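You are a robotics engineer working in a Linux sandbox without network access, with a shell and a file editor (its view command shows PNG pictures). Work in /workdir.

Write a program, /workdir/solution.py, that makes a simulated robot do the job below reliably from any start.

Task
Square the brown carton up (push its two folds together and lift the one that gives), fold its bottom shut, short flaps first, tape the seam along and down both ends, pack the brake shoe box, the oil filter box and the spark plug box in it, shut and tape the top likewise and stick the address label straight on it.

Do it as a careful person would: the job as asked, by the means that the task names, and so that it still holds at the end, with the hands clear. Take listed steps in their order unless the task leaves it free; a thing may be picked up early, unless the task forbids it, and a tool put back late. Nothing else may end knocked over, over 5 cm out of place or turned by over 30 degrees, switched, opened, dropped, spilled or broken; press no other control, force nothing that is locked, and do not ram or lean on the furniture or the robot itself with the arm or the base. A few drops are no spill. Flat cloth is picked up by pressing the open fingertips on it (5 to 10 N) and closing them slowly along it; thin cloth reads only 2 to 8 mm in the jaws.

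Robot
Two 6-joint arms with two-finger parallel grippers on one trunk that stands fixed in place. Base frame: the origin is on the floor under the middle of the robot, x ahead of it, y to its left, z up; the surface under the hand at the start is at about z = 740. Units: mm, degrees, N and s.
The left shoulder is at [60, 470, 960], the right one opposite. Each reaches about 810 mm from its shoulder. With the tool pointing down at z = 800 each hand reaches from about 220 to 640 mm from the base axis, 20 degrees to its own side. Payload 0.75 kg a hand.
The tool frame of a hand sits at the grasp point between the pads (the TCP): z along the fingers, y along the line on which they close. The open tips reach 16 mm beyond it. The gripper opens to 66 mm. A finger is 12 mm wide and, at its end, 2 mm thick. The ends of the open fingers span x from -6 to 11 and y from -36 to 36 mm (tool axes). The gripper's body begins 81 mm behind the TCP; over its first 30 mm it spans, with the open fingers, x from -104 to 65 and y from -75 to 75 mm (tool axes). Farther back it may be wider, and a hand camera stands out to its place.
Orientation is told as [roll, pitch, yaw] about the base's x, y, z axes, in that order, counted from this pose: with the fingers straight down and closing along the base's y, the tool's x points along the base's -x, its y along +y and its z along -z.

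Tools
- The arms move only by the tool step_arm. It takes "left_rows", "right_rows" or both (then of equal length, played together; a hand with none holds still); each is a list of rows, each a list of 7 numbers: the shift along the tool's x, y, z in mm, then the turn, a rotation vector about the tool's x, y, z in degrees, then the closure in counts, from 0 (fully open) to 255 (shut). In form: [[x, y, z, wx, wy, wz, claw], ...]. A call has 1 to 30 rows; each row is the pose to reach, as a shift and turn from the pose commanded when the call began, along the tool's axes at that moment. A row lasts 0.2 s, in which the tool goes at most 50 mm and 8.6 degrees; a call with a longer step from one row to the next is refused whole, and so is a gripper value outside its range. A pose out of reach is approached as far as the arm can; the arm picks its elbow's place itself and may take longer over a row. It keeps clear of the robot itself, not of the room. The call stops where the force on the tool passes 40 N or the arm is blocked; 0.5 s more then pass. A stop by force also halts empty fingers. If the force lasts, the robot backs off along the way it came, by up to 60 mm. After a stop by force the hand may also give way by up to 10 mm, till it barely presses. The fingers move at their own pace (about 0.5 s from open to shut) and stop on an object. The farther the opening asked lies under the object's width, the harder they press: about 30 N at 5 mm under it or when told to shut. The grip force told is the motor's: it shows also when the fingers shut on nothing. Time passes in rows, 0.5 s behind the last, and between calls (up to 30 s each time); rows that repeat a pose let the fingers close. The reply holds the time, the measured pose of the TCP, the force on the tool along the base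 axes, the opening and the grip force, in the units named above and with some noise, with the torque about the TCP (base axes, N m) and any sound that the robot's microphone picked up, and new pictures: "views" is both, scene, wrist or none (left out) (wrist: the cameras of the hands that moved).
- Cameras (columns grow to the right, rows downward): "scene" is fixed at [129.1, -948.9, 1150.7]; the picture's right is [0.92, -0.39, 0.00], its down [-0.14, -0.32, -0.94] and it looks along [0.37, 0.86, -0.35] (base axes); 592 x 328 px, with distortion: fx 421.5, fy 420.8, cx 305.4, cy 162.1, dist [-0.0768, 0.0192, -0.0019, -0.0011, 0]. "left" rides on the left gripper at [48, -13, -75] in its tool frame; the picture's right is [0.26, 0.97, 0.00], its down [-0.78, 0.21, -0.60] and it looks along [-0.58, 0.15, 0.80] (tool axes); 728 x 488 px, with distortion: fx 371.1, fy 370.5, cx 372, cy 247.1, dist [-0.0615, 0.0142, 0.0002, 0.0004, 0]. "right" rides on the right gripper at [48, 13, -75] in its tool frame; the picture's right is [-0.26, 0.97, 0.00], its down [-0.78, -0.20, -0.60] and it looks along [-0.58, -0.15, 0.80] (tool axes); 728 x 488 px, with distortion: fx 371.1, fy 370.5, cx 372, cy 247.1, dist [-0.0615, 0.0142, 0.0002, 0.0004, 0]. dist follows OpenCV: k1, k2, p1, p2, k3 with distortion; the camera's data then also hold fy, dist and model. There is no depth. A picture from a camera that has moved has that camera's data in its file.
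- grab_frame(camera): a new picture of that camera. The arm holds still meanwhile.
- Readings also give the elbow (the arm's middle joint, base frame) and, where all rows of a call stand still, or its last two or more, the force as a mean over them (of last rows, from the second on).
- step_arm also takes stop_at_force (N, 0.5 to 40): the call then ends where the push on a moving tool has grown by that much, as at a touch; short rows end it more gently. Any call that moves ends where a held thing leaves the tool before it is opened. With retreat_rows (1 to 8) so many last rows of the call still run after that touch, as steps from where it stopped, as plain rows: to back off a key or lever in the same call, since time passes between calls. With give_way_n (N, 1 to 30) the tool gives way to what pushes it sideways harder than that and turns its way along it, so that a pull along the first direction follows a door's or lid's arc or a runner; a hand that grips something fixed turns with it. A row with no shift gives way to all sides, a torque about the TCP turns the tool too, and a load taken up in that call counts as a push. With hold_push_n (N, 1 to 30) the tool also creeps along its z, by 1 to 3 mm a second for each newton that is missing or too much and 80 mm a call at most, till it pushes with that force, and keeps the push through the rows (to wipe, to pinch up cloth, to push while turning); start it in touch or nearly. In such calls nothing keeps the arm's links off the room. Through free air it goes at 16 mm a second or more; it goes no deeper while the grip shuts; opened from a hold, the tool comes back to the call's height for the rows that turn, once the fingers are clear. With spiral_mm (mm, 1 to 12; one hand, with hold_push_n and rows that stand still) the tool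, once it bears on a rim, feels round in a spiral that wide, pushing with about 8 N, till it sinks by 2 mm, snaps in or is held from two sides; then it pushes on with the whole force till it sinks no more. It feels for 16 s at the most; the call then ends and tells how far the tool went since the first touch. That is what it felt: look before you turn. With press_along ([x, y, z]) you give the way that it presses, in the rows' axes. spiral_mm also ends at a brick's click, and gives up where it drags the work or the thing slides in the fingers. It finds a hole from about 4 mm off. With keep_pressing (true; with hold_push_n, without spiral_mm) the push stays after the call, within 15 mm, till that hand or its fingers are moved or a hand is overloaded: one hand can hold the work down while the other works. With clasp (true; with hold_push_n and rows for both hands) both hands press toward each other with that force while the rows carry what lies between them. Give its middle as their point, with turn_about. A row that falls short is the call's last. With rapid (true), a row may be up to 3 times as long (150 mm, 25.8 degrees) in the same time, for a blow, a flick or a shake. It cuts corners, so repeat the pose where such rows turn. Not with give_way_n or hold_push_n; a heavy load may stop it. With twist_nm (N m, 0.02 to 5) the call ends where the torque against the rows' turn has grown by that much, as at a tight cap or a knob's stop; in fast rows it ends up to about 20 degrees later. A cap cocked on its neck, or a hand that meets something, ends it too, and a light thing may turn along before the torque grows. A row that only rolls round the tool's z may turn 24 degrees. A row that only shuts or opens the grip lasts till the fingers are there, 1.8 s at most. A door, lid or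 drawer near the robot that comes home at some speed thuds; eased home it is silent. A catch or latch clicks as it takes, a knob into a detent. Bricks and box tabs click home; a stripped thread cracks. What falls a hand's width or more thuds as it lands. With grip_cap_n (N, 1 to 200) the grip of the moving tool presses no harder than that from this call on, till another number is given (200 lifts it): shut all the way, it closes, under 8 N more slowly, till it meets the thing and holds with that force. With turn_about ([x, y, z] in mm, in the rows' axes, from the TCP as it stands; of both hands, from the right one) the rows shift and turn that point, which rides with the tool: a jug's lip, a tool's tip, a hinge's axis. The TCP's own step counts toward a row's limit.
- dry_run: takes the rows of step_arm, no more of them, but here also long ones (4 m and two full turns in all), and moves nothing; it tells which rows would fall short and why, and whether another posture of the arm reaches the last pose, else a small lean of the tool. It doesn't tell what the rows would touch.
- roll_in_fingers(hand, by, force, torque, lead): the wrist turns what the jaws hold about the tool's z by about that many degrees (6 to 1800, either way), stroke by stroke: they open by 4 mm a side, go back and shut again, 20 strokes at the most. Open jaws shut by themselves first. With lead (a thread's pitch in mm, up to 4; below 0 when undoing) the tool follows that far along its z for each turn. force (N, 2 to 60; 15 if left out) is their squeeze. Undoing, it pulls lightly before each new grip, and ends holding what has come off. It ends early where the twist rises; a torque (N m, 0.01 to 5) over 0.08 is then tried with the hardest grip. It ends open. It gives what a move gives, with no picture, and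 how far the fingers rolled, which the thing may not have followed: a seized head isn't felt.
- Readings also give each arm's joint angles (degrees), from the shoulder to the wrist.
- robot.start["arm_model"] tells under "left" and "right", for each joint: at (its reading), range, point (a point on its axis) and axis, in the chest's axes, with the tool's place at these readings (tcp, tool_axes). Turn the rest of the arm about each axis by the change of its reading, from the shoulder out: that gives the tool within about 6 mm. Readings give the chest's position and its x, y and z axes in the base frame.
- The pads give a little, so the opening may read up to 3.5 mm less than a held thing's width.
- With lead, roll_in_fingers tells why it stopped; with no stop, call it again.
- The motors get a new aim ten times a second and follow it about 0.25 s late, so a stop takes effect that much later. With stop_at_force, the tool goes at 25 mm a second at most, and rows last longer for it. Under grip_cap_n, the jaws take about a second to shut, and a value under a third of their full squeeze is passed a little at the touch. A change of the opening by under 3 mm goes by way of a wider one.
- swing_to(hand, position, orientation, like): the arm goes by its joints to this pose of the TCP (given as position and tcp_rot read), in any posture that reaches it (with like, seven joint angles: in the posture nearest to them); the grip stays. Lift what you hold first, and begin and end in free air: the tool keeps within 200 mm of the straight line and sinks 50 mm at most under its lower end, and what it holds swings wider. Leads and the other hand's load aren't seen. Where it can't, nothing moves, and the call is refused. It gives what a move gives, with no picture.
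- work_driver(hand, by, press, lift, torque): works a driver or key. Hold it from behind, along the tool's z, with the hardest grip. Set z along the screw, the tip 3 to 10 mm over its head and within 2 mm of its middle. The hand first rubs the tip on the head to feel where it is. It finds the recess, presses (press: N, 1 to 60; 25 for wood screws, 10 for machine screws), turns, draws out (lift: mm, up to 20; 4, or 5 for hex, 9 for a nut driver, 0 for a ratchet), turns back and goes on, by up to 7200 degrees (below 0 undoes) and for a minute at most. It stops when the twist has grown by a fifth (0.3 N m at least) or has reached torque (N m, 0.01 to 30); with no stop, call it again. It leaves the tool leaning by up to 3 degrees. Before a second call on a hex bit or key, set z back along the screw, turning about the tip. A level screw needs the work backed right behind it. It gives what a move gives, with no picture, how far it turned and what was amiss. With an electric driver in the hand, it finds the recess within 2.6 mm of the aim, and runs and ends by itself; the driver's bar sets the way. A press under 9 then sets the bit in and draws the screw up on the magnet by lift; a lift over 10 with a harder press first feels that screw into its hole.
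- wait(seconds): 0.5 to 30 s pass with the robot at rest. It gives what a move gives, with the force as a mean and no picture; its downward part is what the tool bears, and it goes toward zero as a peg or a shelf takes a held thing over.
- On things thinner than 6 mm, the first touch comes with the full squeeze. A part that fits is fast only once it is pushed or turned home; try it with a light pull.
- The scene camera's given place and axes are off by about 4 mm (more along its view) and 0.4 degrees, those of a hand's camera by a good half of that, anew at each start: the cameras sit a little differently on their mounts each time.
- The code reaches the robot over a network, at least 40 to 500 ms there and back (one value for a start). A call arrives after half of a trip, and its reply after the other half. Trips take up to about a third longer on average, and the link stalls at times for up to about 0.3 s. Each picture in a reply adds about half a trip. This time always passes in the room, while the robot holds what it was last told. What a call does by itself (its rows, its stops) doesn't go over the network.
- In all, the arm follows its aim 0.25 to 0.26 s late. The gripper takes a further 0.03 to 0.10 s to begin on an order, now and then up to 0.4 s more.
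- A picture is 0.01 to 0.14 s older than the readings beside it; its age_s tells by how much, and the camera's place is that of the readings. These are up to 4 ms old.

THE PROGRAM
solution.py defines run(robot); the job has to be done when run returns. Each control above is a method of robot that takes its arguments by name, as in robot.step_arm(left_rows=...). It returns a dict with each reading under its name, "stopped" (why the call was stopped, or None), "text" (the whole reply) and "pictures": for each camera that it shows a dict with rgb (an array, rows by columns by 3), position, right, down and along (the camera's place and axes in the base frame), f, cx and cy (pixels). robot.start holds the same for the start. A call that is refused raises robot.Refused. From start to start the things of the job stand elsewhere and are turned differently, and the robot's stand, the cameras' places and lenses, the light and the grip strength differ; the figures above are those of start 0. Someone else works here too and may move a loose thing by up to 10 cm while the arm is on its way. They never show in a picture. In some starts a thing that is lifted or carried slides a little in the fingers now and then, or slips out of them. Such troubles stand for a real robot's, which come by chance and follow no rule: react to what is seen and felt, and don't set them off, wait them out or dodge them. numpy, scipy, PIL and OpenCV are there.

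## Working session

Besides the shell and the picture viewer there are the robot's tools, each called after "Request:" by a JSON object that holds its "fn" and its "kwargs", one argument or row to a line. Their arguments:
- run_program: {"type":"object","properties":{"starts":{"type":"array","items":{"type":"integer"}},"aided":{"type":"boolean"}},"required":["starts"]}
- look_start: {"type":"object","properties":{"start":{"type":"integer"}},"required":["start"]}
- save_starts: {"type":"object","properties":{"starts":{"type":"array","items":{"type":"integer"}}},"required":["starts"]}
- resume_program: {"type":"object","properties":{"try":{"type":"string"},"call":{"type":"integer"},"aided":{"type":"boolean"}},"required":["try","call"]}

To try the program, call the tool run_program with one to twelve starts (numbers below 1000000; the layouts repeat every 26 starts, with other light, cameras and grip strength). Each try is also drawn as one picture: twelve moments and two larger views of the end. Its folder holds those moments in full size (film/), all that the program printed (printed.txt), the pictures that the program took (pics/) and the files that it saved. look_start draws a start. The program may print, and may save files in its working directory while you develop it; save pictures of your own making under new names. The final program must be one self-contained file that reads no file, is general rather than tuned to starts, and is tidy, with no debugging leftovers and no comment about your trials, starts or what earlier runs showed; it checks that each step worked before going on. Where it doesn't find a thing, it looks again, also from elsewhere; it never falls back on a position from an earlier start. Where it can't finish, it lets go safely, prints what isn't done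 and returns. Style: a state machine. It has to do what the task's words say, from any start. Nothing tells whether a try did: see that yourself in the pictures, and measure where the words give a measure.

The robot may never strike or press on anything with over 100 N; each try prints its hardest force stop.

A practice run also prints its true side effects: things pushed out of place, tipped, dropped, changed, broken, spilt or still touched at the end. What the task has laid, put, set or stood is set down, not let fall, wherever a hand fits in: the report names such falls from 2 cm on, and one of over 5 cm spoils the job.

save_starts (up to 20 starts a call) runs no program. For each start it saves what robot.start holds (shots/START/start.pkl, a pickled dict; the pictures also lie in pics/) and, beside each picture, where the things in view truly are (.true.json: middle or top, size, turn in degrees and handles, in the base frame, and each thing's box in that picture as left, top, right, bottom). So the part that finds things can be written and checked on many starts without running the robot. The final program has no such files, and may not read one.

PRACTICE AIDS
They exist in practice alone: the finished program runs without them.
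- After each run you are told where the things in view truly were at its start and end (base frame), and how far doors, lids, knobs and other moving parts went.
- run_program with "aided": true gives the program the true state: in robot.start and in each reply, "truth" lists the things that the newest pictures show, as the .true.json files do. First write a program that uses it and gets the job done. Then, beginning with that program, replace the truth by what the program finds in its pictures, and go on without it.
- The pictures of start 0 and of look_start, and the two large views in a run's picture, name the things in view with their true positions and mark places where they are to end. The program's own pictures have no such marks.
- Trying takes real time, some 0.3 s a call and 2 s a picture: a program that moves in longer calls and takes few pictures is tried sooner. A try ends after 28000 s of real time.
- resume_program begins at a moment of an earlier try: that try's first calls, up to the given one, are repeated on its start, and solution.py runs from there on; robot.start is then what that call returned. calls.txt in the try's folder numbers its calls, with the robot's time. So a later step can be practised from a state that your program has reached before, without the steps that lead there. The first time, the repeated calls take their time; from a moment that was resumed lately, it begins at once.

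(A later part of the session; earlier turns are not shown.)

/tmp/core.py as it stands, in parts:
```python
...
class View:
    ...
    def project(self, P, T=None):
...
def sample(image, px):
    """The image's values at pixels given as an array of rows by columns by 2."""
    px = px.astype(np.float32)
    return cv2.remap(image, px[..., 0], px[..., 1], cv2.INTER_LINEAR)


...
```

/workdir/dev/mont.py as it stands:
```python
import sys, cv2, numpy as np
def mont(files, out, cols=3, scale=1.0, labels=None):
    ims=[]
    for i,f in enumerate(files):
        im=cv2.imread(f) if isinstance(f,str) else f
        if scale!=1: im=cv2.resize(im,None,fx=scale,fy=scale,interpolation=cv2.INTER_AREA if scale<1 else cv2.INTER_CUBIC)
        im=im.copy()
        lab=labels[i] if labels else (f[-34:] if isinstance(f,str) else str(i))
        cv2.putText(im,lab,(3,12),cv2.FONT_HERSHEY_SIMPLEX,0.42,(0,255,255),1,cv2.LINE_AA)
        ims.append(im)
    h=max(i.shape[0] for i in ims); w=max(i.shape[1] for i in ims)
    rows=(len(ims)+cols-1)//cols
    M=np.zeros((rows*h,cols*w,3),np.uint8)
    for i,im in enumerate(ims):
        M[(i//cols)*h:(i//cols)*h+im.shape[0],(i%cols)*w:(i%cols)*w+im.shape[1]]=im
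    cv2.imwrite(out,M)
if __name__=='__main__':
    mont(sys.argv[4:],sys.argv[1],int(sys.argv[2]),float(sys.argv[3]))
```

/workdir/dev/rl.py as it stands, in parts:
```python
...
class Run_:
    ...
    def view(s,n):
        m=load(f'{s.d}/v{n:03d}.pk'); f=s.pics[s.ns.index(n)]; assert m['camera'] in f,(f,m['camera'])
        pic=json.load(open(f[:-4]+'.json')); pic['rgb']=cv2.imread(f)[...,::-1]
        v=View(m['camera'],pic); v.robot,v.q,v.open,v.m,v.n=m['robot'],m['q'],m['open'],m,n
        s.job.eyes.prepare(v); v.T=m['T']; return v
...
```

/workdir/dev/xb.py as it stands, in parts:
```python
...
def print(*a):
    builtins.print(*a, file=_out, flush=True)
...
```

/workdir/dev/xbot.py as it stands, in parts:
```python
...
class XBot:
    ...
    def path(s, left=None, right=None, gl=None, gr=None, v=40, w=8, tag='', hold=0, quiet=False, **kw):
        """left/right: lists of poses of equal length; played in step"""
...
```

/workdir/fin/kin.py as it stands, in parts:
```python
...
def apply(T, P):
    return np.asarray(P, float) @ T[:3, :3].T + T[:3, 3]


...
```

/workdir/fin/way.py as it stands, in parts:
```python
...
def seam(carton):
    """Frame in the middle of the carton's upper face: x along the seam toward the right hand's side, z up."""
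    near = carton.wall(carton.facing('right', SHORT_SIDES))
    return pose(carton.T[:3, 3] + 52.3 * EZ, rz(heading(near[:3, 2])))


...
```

```bash
cd /workdir; cat fin/geo.py; cat dev/dry2.py; cat dev/rl.py
```

```text
def block(T, xs, ys, zs):
    """A box given by its extents in the frame T: its centre's pose and half sizes."""
    lo, hi = np.array([xs, ys, zs], float).T
    return T @ pose((lo + hi) / 2), (hi - lo) / 2


HAND_PARTS = [((-38, 25), (-75, 75), (-104, -78)), ((25, 63), (-25, 25), (-97, -73)),
              ((-115, -38), (-25, 25), (-145, -98)), ((-35, 35), (-35, 35), (-230, -104))]
TIP = vec(3.5, 0, 15)
FINGER_ALONG, FINGER_THICK = [0, 15, 35, 55, 75, 93], [2, 7, 14, 24, 28, 28]


def balls(corners, T=np.eye(4)):
    """A box, given by two corners in the frame T, as balls (x, y, z, radius) that fill it and its corners."""
    lo, hi = corners
    r = (hi - lo).min() / 2
    axes = [np.linspace(a + r, b - r, 1 + math.ceil((b - a - 2 * r) / (1.5 * r))) for a, b in zip(lo, hi)]
    inside = [(*apply(T, p), r) for p in itertools.product(*axes)]
    return inside + [(*apply(T, p), 3) for p in itertools.product(*zip(lo + 3, hi - 3))]


@functools.lru_cache(200)
def hand_balls(width, skip):
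    """The hand as balls, without the last `skip` mm of the fingertips."""
    found = [ball for part in HAND_PARTS for ball in balls(np.array(part, float).T)]
    for along in (1, 7, 14, 22, 32, 44, 58, 75):
        if along > skip:
            r, s = np.interp(along, FINGER_ALONG, FINGER_THICK) / 2, along / 73
            found += [(x, side * (width / 2 + 0.087 * along + r), 15 - along, r) for side in (-1, 1)
                      for x in np.linspace(r - 1.5 - 26.5 * s, 8.5 + 21.5 * s - r, 2 if along < 20 else 3)]
    return np.array(found)


def hand_blocks(T, width):
    fingers = [((-14, 18), (-width / 2 - 14, width / 2 + 14), (-20, 15)),
               ((-28, 30), (-width / 2 - 28, width / 2 + 28), (-78, -20))]
    return [block(T, *part) for part in HAND_PARTS + fingers]


def link_blocks(shoulder, q):
    _, P, _ = chain(shoulder, q)
    return [block(pose(a, aim(b - a, cross(b - a, EZ + 0.01))), (-r, r), (-r, r), (-20, np.linalg.norm(b - a) + 20))
            for a, b, r in ((P[1], P[2], 42), (P[2], P[3], 36))]


def distances(points, blocks, within, floor=TABLE):
    """Distance of each point to the floor or the nearest box, as far as it is under `within`."""
    flat = points.reshape(-1, 3)
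    lo, hi = flat.min(0) - within, flat.max(0) + within
    least = np.minimum(flat[:, 2] - floor, within)
    for T, half in blocks:
        span = np.abs(T[:3, :3]) @ half
        if (T[:3, 3] + span > lo).all() and (T[:3, 3] - span < hi).all():
            d = np.abs((flat - T[:3, 3]) @ T[:3, :3]) - half
            out = np.maximum(d, 0)
            deep = np.minimum(np.maximum(np.maximum(d[:, 0], d[:, 1]), d[:, 2]), 0)
            least = np.minimum(least, np.sqrt(np.einsum('ij,ij->i', out, out)) + deep)
    return least.reshape(points.shape[:-1])


LONG, WIDE, TALL, FLAP = 220.0, 150.0, 101.0, 76.0
LONG_SIDES, SHORT_SIDES = ('front', 'back'), ('left', 'right')
SIDES = LONG_SIDES + SHORT_SIDES
BOTTOM, TOP = -1, 1
ROBOT_STAND = block(np.eye(4), (-400, 168), (-700, 700), (700, 850))


class Carton:
    """The carton. Its frame lies in its middle: x along the long walls, y toward the top, z from front to back."""

    def __init__(self, T, shear=2.0, flaps=None):
        self.T, self.shear, self.walls = T, shear, {}
        self.flaps = {(side, end): 0.0 for side in SIDES for end in (BOTTOM, TOP)}
        self.flaps.update(flaps or {})

    def but(self, T=None, shear=None, flaps=None):
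        return Carton(self.T if T is None else T, self.shear if shear is None else shear, {**self.flaps, **(flaps or {})})

    def wall(self, side):
        """Frame in the middle of a wall's card: y toward the top, z outward."""
        if side not in self.walls:
            u = ry(-self.shear) @ EX
            at, out = (-WIDE / 2 * u, -EZ) if side in LONG_SIDES else (LONG / 2 * EX, cross(EY, u))
            sign = 1 if side in ('front', 'right') else -1
            self.walls[side] = self.T @ pose(sign * (at + 2 * out), aim(sign * out, EY))
        return self.walls[side]

    def flap(self, side, end, angle=None):
        """Frame on a flap's crease: y toward its free edge, z outward."""
        angle = self.flaps[side, end] if angle is None else angle
        crease = 50.8 if side in LONG_SIDES else 46.8
        return self.wall(side) @ pose((0, end * crease, 0), rz(90 - 90 * end) @ rx(-angle))

    def blocks(self, *without):
        """Its walls and flaps, leaving out the flaps named."""
        boxes = []
        for side in SIDES:
            half = LONG / 2 if side in LONG_SIDES else WIDE / 2
            boxes.append((self.wall(side), vec(half, TALL / 2, 1.5)))
            boxes += [(self.flap(side, end) @ pose(FLAP / 2 * EY), vec(half - 3, FLAP / 2, 1.5))
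                      for end in (BOTTOM, TOP) if (side, end) not in without]
        return boxes

    def folded(self, sides, end, angle):
        return self.but(flaps={(side, end): angle for side in sides})

    def facing(self, hand, sides=SIDES):
        """The one of these walls that looks most toward the hand's side."""
        return max(sides, key=lambda side: self.wall(side)[1, 2] * SHOULDER[hand][1, 3])

    def lowest(self):
        return min(T[2, 3] - np.abs(T[2, :3]) @ half for T, half in self.blocks())

    def contains(self, point):
        """Whether a point lies within its walls, at any height."""
        x, _, z = apply(inv(self.T), point)
        return self.shear > 60 and abs(self.T[2, 1]) > 0.9 and abs(x) < LONG / 2 and abs(z) < WIDE / 2

    def gap(self, blocks, within=60.0):
        """How far it is from these boxes and the robot's stand."""
        grid = np.array(list(itertools.product(np.linspace(-1, 1, 6), (-1, 0, 1), [0])))
        points = np.array([apply(T, grid * half) for T, half in self.blocks()])
        return distances(points, [*blocks, ROBOT_STAND], within, -np.inf).min()

    def over_table(self, gap=0.0):
        return self.but(T=pose((TABLE + gap - self.lowest()) * EZ) @ self.T)

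    def moved(self, x, y, yaw):
        """The carton with its middle at (x, y) and its long walls heading `yaw`."""
        return self.but(T=pose((x, y, self.T[2, 3]), rz(yaw - self.yaw) @ self.T[:3, :3]))

    @property
    def yaw(self):
        return heading(self.T[:3, 0])


class Room:
    """What one arm has to keep clear of."""

    def __init__(self, arm, blocks, width, held=()):
        self.arm, self.blocks = arm, list(blocks) + [ROBOT_STAND]
        self.balls = np.array([*hand_balls(width, 0), *held])

    def gap(self, q):
        T, P, _ = chain(self.arm.shoulder, q)
        points = np.vstack([apply(T, self.balls[:, :3]), P[2] + np.linspace(0, 1, 9)[:, None] * (P[3] - P[2])])
        return (distances(points, self.blocks, 70) - np.append(self.balls[:, 3], [38] * 9)).min()

    def way(self, start, goal, margin=18.0):
        """A clear path of joint angles, by two random trees that grow toward each other."""
        scale = vec(8, 8, 6, 3, 3.5, 1.5)
        ends = [(q, self.gap(q) - 2) for q in (start, goal)]

        def free(a, b):
            n = int(np.linalg.norm((b - a) * scale) / 14) + 1
            for k in np.argsort(np.arange(1, n + 1) * 0.618 % 1) + 1:
                q = a + (b - a) * k / n
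                need = min([margin] + [gap + 0.12 * np.linalg.norm((q - end) * scale) for end, gap in ends])
                if slack(q - self.arm.offset) < 0.6 or self.gap(q) < need:
                    return False
            return True

        def tidy(path):
            for _ in range(25):
                if len(path) > 2:
                    i, j = sorted(rng.choice(len(path), 2, replace=False))
                    if j > i + 1 and free(path[i], path[j]):
                        path = path[:i + 1] + path[j:]
            return path

        rng = np.random.default_rng(0)
        if free(start, goal):
            return [goal]
        trees = [[(start, None)], [(goal, None)]]
        for k in range(900):
            grown, other = trees[k % 2], trees[1 - k % 2]
            mix = start + rng.uniform(-0.1, 1.1) * (goal - start)
            aimed = mix + vec(0, -12, 0, 0, 0, 0) + rng.normal(0, 1, 6) * vec(12, 14, 16, 15, 15, 15) * (0.5 + k / 200)
            node = min(grown, key=lambda n: np.linalg.norm((n[0] - aimed) * scale))
            q = node[0] + (aimed - node[0]) * min(1, 110 / np.linalg.norm((aimed - node[0]) * scale))
            if not free(node[0], q):
                continue
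            grown.append((q, node))
            near = min(other, key=lambda n: np.linalg.norm((n[0] - q) * scale))
            if free(q, near[0]):
                halves = [[], []]
                for half, n in zip(halves, (grown[-1], near)):
                    while n is not None:
                        half.append(n[0])
                        n = n[1]
                return tidy(halves[k % 2][::-1] + halves[1 - k % 2])[1:]
        return None
# kinematic dry run with stubbed perception: dry2.py starts...
import sys,os,pickle,time,traceback,json,types
os.environ['OMP_NUM_THREADS']=os.environ['OPENBLAS_NUM_THREADS']='1'
for f in 'kin vis geo pln mot per cal obj eye way job'.split(): exec(compile(open(f'/workdir/fin/{f}.py').read(),f'/workdir/fin/{f}.py','exec'))
np.set_printoptions(suppress=True, precision=1, linewidth=200)
VERB='-v' in sys.argv
class Fake:
    class Refused(Exception): pass
    def __init__(s,n):
        s.start=pickle.load(open(f'/workdir/shots/{n}/start.pkl','rb')); s.n=s.pics=s.t=0
        s.T={h:read_pose(h,s.start) for h in HANDS}; s.q={h:joints(h,s.start) for h in HANDS}; s.w=dict(left=66,right=66)
    def reply(s):
        s.n+=1; r=dict(stopped=None,text='')
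        for h in HANDS:
            r[h+'_position']=s.T[h][:3,3]; r[h+'_tcp_rot']=to_rpy(s.T[h][:3,:3]); r[h+'_gripper_width']=s.w[h]; r[h+'_joint angles']=np.insert(s.q[h]*SIGN[h],2,0)
        return r
    def step_arm(s,left_rows=None,right_rows=None):
        for h,rows in (('left',left_rows),('right',right_rows)):
            if rows:
                a=s.job.arm[h]; T0=s.T[h]
                for r in rows:
                    s.T[h]=T0@pose(r[:3],expm(r[3:6])); q=ik(SHOULDER[h],s.T[h],s.q[h]); s.q[h]=s.q[h] if q is None else q
                s.w[h]=max(66*(1-rows[-1][6]/255),s.job.between if s.job.between and h==s.job.who else 0)
        s.t+=.2*len(left_rows or right_rows)+.8; return s.reply()
    def swing_to(s,hand,position,orientation,like):
        s.T[hand]=pose(position,from_rpy(orientation)); s.q[hand]=np.delete(like,2)*SIGN[hand]; return s.reply()
GOOD=types.SimpleNamespace(support=.9,count=99)
fit_carton=lambda v,k,a,r=0:(k,GOOD); locate=lambda v,t,*a:(t,GOOD); fit_hold=lambda v,T,w,h,d:(np.append(h[:4],h[4] or -6.5),GOOD)
Body.settle=lambda s,*a,**k:None; Body.hears=lambda s,x:True; Arm.lag=lambda s:np.zeros(3)
def look(s,c): s.body.robot.pics+=1
Eyes.look=look
def layout(n):
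    T={}
    for c in ('left','right','scene'):
        d=json.load(open(f'/workdir/shots/{n}/pics/000_{c}.true.json'))
        for t in (d if isinstance(d,list) else d['things']): T[t['name']]=t
    p=f'/workdir/dev/truth/{n}.pkl'
    if os.path.exists(p): T.update(pickle.load(open(p,'rb')))
    return T
class Dry(Job):
    between=who=None
    def survey(s):
        T=layout(s.n); P=lambda t,off=0:pose([*t['centre'][:2],740],rz(t['yaw']))@pose([off,0,0])
        s.carton=Carton(P(T['brown carton'],75)).over_table(); F=P(T['label feeder'])
        s.things={GUN_NAME:GUN.at(P(T['red tape gun'])),'label feeder':FEEDER.at(F),LABEL_NAME:JUTTING_LABEL.at(F),**{b:BOXES[b].at(P(T[b])) for b in BOXES}}
        if 'leaflet' in T: s.things['leaflet']=LEAFLET.at(P(T['leaflet'])@pose((0,-96,0),rz(90)))
        s.gun_home=s.things[GUN_NAME].T; a,b=T.get('edges',(max(190,F[0,3]-320),F[1,3]+330))
        s.edges=[pose((a,0,740),rz(180)),pose((0,b,740),rz(90))]
        for h in HANDS: s.body.travel(h,PARK,UNSEEN,OPEN)
        return s.make_room
    def feel_table(s,plan): pass
    sp=0
    def span(s): s.sp-=12; return s.sp
    def close_in(s,name,hand,run):
        r=super().close_in(name,hand,run); s.between,s.who=(22 if name==GUN_NAME else BOXES[name].size[1]),hand
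        if name in BOXES: s.line+=f'({name[0]}{hand[0]})'
        return r
    def sight(s,name,hand):
        if name in s.packed: T=inv(seam(s.carton))@s.thing(name).T; s.line+=f'<{T[0,3]:.0f},{T[1,3]:.0f},{heading(T[:3,0])%180:.0f}>'
        s.between=None; return np.eye(4)
    def slide_to(s,g): s.line+=f'[slide {g.T[0,3]:.0f},{g.T[1,3]:.0f},{g.yaw:.0f}]'; super().slide_to(g)
    def drag_flat(s): r=super().drag_flat(); g=s.carton; s.line+=f'[drag {g.T[0,3]:.0f},{g.T[1,3]:.0f},{g.yaw:.0f}]'*r; return r
    def tip_over(s,*a): super().tip_over(*a); g=s.carton; s.line+=f'[to {g.T[0,3]:.0f},{g.T[1,3]:.0f},{g.yaw:.0f}]'
    def enter(s,state):
        t=time.time(); s.line+=' '+state.__name__[:7]
        try: return state()
        finally:
            if time.time()-t>25: s.line+=f'<{time.time()-t:.0f}s>'
def one(n):
    R=Fake(n); J=R.job=Dry(R); J.n=n; J.line=''; t=time.time(); st=J.survey
    try:
        while st: st=J.enter(st)
        J.line+=' OK'
    except Exception as e:
        tb=traceback.extract_tb(sys.exc_info()[2]); J.line+=f'\n   FAIL {e!r} '+'>'.join(f'{f.name}:{f.lineno}' for f in tb[2:])
        pickle.dump((J.carton.T,J.carton.flaps),open(f'/tmp/fail{n}.pkl','wb'))
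    line=J.line.replace(' survey make_ro',' ').replace(' make_ro','').replace(' fold_sh fold_lo tape',' F').replace(' turn tape','')
    print(n,line,f'| calls {R.n} pics {R.pics} sim {R.t:.0f} cpu {time.time()-t:.0f}',flush=True); return J
if __name__=='__main__':
    from multiprocessing import Pool
    def job(n): one(n)
    with Pool(2) as p: p.map(job,[int(a) for a in sys.argv[1:] if a[0]!='-'],1)
# helpers to load the views of a real run
import sys,pickle,glob,os,time,zlib,io,json
sys.path.insert(0,'/workdir/dev')
from mont import mont
for f in 'kin vis geo pln mot per cal obj eye way job'.split(): exec(compile(open(f'/workdir/fin/{f}.py').read(),f,'exec'))
np.set_printoptions(suppress=True, precision=1, linewidth=200)
class Un(pickle.Unpickler):
    def persistent_load(s,p): return None if p=='ROBOT' else globals().get(p.replace('Prism','Solid'),object)
def load(f): return Un(io.BytesIO(zlib.decompress(open(f,'rb').read()))).load()
class Run_:
    def __init__(s,name):
        s.d=glob.glob(f'/workdir/runs/{name}')[0]
        s.ns=sorted(int(os.path.basename(f)[1:-3]) for f in glob.glob(s.d+'/v[0-9]*.pk'))
        s.pics=sorted((f for f in glob.glob(s.d+'/pics/*.png')),key=lambda f:int(os.path.basename(f).split('_')[0]))[-len(s.ns):]
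        s.cks={int(os.path.basename(f)[2:].split('_')[0]):f for f in sorted(glob.glob(s.d+'/ck*.pk'),key=os.path.getmtime)}
        s.job=load(s.cks[max(s.cks)])[0]
    def ck(s,n): return load(s.cks[n])[0]
    def view(s,n):
        m=load(f'{s.d}/v{n:03d}.pk'); f=s.pics[s.ns.index(n)]; assert m['camera'] in f,(f,m['camera'])
        pic=json.load(open(f[:-4]+'.json')); pic['rgb']=cv2.imread(f)[...,::-1]
        v=View(m['camera'],pic); v.robot,v.q,v.open,v.m,v.n=m['robot'],m['q'],m['open'],m,n
        s.job.eyes.prepare(v); v.T=m['T']; return v
def overlay(v,shape,s=1,around=(),im=None,col=(255,0,0),match=True):
    if im is None: im=cv2.resize(v.rgb[...,::-1],None,fx=s,fy=s,interpolation=cv2.INTER_CUBIC).copy()
    dot=lambda p,c:cv2.circle(im,tuple(int(a) for a in ((p+.5)*s-.5)*8),8,c,-1,cv2.LINE_AA,3)
    for p in v.project(outline(v,shape,list(around),1.5)[2]):
        if abs(p).max()<2000: dot(p,col)
    if match:
        m=Match(v,shape,list(around),5,4)
        for p in (m.px if len(m.part) else []): dot(p,(0,255,0))
    return im
```

```bash
cd /workdir; sed -n 1,60p fin/per.py; cat runs/052_start11/out.txt | grep -E "==|fit_carton" | cut -c1-150 | head -50; cat dev/mont.py
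```

```text
def ramp(x, a, b):
    return np.clip((x - a) / (b - a), 0, 1)


class Colours(dict):
    """How much each pixel of a picture looks like each material, judged against the table's grey."""

    HUES = {'card': (58, 17, 0.16), 'tape': (59, 13, 0.5), 'red': (4, 24, 0.22), 'yellow': (85, 11, 0.32), 'green': (152, 24, 0.16)}

    def __init__(self, rgb, grey=None):
        self.smooth = cv2.GaussianBlur(rgb.astype(np.float32), (0, 0), 0.9)
        log = np.log(self.smooth + 6)
        a, b = log[..., 0] - log[..., 1], log[..., 1] - log[..., 2]
        light = self.smooth.max(-1)
        table = (light > 90) & (light < 225) & (np.abs(a - 0.06) < 0.1) & (np.abs(b - 0.1) < 0.12)
        self.share = table.mean()
        self.grey = np.median([a[table], b[table]], axis=1) if self.share > 0.01 else vec(0.07, 0.11)
        self.light = light / (np.percentile(light[table], 60) if self.share > 0.01 else 160)
        grey = self.grey if grey is None else grey
        self.strength, self.hue = cv2.cartToPolar(a - float(grey[0]), b - float(grey[1]), angleInDegrees=True)

    def __missing__(self, name):
        if '+' in name:
            image = np.max([self[part] for part in name.split('+')], 0)
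        elif name == 'white':
            image = ramp(self.light, 1.1, 1.25) * ramp(self.strength, 0.2, 0.12)
        elif name == 'paper':
            image = ramp(self.light, 0.6, 0.8) * ramp(self.strength, 0.27, 0.17)
        elif name == 'dark':
            image = ramp(self.light, 0.68, 0.52) * ramp(self.strength, 0.42, 0.32)
        else:
            hue, spread, least = self.HUES[name]
            image = (ramp(np.abs(wrap(self.hue - hue)), spread + 5, spread - 2) * ramp(self.light, 0.14, 0.24)
                     * ramp(self.strength, 0.75 * least, 1.25 * least))
        self[name] = image.astype(np.float32)
        return self[name]


def sample(image, px):
    """The image's values at pixels given as an array of rows by columns by 2."""
    px = px.astype(np.float32)
    return cv2.remap(image, px[..., 0], px[..., 1], cv2.INTER_LINEAR)


class Solid:
    """The convex solid that these corners span."""

    def __init__(self, corners):
        hull = ConvexHull(corners)
        planes, face = np.unique(hull.equations.round(6), axis=0, return_inverse=True)
        edges = np.array([(*np.delete(triangle, k), face[i], face[j]) for i, triangle in enumerate(hull.simplices)
                          for k, j in enumerate(hull.neighbors[i]) if face[i] < face[j]])
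        self.normals, self.levels = planes[:, :3], -planes[:, 3]
        self.starts, self.ends, self.faces = hull.points[edges[:, 0]], hull.points[edges[:, 1]], edges[:, 2:]

    def entry(self, T, eye, rays):
        """How far along each ray it is met; infinite where it is missed."""
        height = self.levels - self.normals @ apply(inv(T), eye)
#0 t0 cpu1 == survey
#31 t76 cpu21 == make_room
#56 t135 cpu22 == make_room
#76 t178 cpu23 == make_room
#76 t178 cpu23 == square
  #96 fit_carton r0.0 0.97 n400 moved [15.2  3.3] -1 (405,-127,-94) back[ 3.3 -0.4  1.1] front[ 4.   0.  -0.5] lb 0/0 bb 0/0 fb 0/0 shear 3/2
  #122 fit_carton r50 0.38 n199 moved [ -2.8 -17.3] 1 (408,-72,-94) back[ 10.8 141.  144.4] front[ 4.2 -2.8 -0.5] bb 3/0 lb 5/0 shear 88/2 fb 3/0
  #122 fit_carton r50 0.96 n518 moved [ -2.1 -15.1] 2 (403,-142,-92) back[ 2.8 -0.7  0.3] front[ 2.3 -0.9 -0.5] bb 0/0 lb 0/0 shear 2/2 fb 0/0
  #122 fit_carton r50 0.71 n396 moved [ -2.9 -21.8] 2 (403,-139,-93) back[ 2.9  5.  32.5] front[ 2.2 -0.  -0.5] bb 16/0 lb 1/0 shear 15/2 fb 3/0
  #122 fit_carton r50 0.37 n179 moved [ -1.6 -18.3] 3 (406,-108,-92) back[  8.1  67.  122.1] front[ 3.8 -0.3  2. ] bb 5/0 lb 1/0 shear 57/2 fb -1/0
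  #134 fit_carton r0.0 0.82 n364 moved [-1.1  0. ] -1 (402,-142,-93) back[ 1.1 -0.6  1.1] bb 0/0 lb 0/0 shear 3/2 fb 0/0 rb 0/0
#134 t297 cpu31 == square
  #160 fit_carton r50 0.94 n435 moved [ 3.7 -4. ] -2 (410,-74,-95) back[ 2.3 -2.6  0.4] front[ 2.8 -1.7 -0.5] rb 0/0 lb 1/0 bb -1/0 shear 88/88 fb 0/0
  #160 fit_carton r50 0.23 n125 moved [-0.8  0.6] -1 (401,-141,-94) back[ -11.4 -141.9 -144.3] front[-0.2  2.6 -0.5] rb 0/0 lb 0/0 bb 0/0 shear 2/88 f
  #160 fit_carton r50 0.29 n146 moved [-6.3  6.9] -4 (396,-125,-97) back[ -18.1 -109.4  -44.1] front[-3.5  2.4 11.9] rb 0/0 lb 3/0 bb -2/0 shear 38/88
  #160 fit_carton r50 0.40 n185 moved [2.3 6.3] -1 (406,-98,-94) back[ -3.  -53.6  -9.3] front[1.5 0.5 1.8] rb 0/0 lb -1/0 bb -8/0 shear 67/88 fb -2/0
#160 t361 cpu34 == stand
  #178 fit_carton r0.0 0.92 n530 moved [ 4.3 -1.8] 2 (404,-92,-105) back[ 3.4 -0.9  0.8] front[ 3.2 -0.7  0.8] rb -1/0 lb 0/0 fb 0/0 bb -1/0 shear 85/
#178 t415 cpu43 == fold_short
  #198 fit_carton r0.0 0.89 n509 moved [11.7 -0.9] 0 (416,-93,-105) back[ 2.3 -1.4  0.8] front[ 2.7 -1.1  0.8] fb -1/-1 rb 88/86 lb 88/89 bb -1/-1 she
#198 t452 cpu47 == fold_long
#208 t481 cpu50 == tape
  #268 fit_carton r0.0 0.90 n502 moved [-10.  -16.5] -5 (406,-109,-110) back[5.8 0.8 0.8] front[ 5.1 -0.3  0.8] rb 90/90 lb 90/90 fb 90/90 bb 90/90 sh
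  #281 fit_carton r0.0 0.91 n564 moved [-0.8 -0.5] 0 (405,-110,-110) back[ 4.9 -0.2  0.8] front[ 4.5 -0.3  0.8] rb 90/90 lb 90/90 fb 90/90 shear 91/91
#281 t630 cpu60 == tape
#281 t630 cpu60 == fold_long
#291 t654 cpu62 == tape
  #347 fit_carton r0.0 0.90 n512 moved [-13.7 -20.7] 3 (392,-130,-108) back[ 4.8 -0.8  0.8] front[ 3.3 -3.   0.8] rb 90/90 lb 90/90 fb 90/90 bb 90/90 
#347 t779 cpu69 == turn
  #386 fit_carton r0.0 0.93 n540 moved [ 1.9 -2.3] -5 (402,-92,68) back[ 2.9 -1.   0.8] front[ 2.  -1.5  0.8] lb 90/90 rb 90/90 bb 90/90 fb 90/90 shea
#386 t884 cpu79 == turn
#386 t884 cpu79 == tape
  #441 fit_carton r0.0 0.87 n499 moved [ 1.2 -3.3] -0 (403,-96,68) back[ 4.5 -0.5  0.8] front[ 3.9 -2.5  0.8] lb 90/90 rb 90/90 bb 90/90 shear 91/91 f
#441 t1010 cpu85 == flip
  #461 fit_carton r0.0 0.87 n437 moved [ 6.2 -0.1] 1 (406,10,81) back[ 0.9 -1.6  0.3] front[ 0.6 -0.6 -0.7] lt 2/0 rt 1/0 ft 4/1 shear 92/91 bt -1/-0
#461 t1071 cpu94 == spread
  #479 fit_carton r0.0 0.78 n313 moved [-1.  -0.5] 6 (405,9,87) back[ 2.8 -2.3  0.3] front[ 2.6  1.1 -0.7] lt -2/0 rt 0/0 ft -30/-29 shear 93/91 bt -3
#479 t1108 cpu98 == pack
#504 t1158 cpu100 == pack
#523 t1201 cpu101 == pack
#541 t1244 cpu102 == pack
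#541 t1244 cpu102 == fold_short
  #561 fit_carton r0.0 0.90 n438 moved [2.5 2.5] 0 (402,-108,73) back[ 3.3 -0.6  0.3] front[ 3.7  0.6 -0.7] lt 2/0 ft -29/-29 rt -0/0 shear 92/91 bt -
  #582 fit_carton r0.0 0.87 n355 moved [4.8 1.5] -1 (407,-106,72) back[ 3.7 -1.3  0.3] front[ 4.  -0.7 -0.7] ft -29/-28 lt 88/86 rt 88/85 shear 92/91 
#582 t1342 cpu117 == fold_long
  #603 fit_carton r0.0 0.71 n201 moved [-1.1  0.1] -1 (406,-106,71) back[ 1.6 -3.6  0.3] front[ 3.7  0.9 -0.7] lt 88/86 bt -27/-4 shear 93/91 ft -10/-
#603 t1390 cpu120 == fold_short
  #619 fit_carton r0.0 0.94 n248 moved [0.4 0.3] 1 (407,-106,71) back[ 2.7 -1.4  0.3] front[ 3.4 -0.6 -0.7] lt 88/86 shear 92/91 ft -10/-10 bt -5/-4 r
#619 t1415 cpu124 == fold_short
  #637 fit_carton r0.0 0.94 n117 moved [-1.1  2.1] 0 (405,-103,72) back[1.4 0.3 0.3] front[ 2.5  2.  -0.7] shear 92/91 lt 88/86 bt -5/-4 ft -9/-10 rt 
import sys, cv2, numpy as np
def mont(files, out, cols=3, scale=1.0, labels=None):
    ims=[]
    for i,f in enumerate(files):
        im=cv2.imread(f) if isinstance(f,str) else f
        if scale!=1: im=cv2.resize(im,None,fx=scale,fy=scale,interpolation=cv2.INTER_AREA if scale<1 else cv2.INTER_CUBIC)
        im=im.copy()
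        lab=labels[i] if labels else (f[-34:] if isinstance(f,str) else str(i))
        cv2.putText(im,lab,(3,12),cv2.FONT_HERSHEY_SIMPLEX,0.42,(0,255,255),1,cv2.LINE_AA)
        ims.append(im)
    h=max(i.shape[0] for i in ims); w=max(i.shape[1] for i in ims)
    rows=(len(ims)+cols-1)//cols
    M=np.zeros((rows*h,cols*w,3),np.uint8)
    for i,im in enumerate(ims):
        M[(i//cols)*h:(i//cols)*h+im.shape[0],(i%cols)*w:(i%cols)*w+im.shape[1]]=im
    cv2.imwrite(out,M)
if __name__=='__main__':
    mont(sys.argv[4:],sys.argv[1],int(sys.argv[2]),float(sys.argv[3]))
```

```bash
cd /workdir; cat > dev/t_tape.py <<'E'
import sys; sys.path.insert(0,'/workdir/dev')
from rl import *
R=Run_('052_start11'); print([n for n in R.ns if 260<n<445])
def bands(v,k):
    face=seam(k); s=np.arange(-175,176,1.0)
    P=np.array([[(np.clip(a,-113.5,113.5),y,min(113.5-abs(a),0)) for a in s] for y in np.arange(-60,61,1.)])
    px=v.project(apply(face,P)); return sample(v.rgb,px)[...,::-1], sample(v.colours.strength,px)
ims=[];lab=[]
for ns,ck in (((266,267,268),281),((345,346,347),347),((384,385,386),386),((439,440,441),441)):
    k=R.ck(ck).carton
    for n in ns:
        v=R.view(n); a,st=bands(v,k); ims.append(np.vstack([a,cv2.cvtColor(np.clip(st*255,0,255).astype(np.uint8),cv2.COLOR_GRAY2BGR)])); lab.append(f'{n} {v.camera}')
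mont(ims,'/workdir/view/a.png',3,1.0,lab)
E
python3 dev/t_tape.py
```

```text
[266, 267, 268, 279, 280, 281, 287, 297, 305, 308, 310, 313, 316, 333, 339, 345, 346, 347, 353, 364, 373, 384, 385, 386, 390, 393, 399, 402, 404, 406, 409, 426, 432, 439, 440, 441]
```

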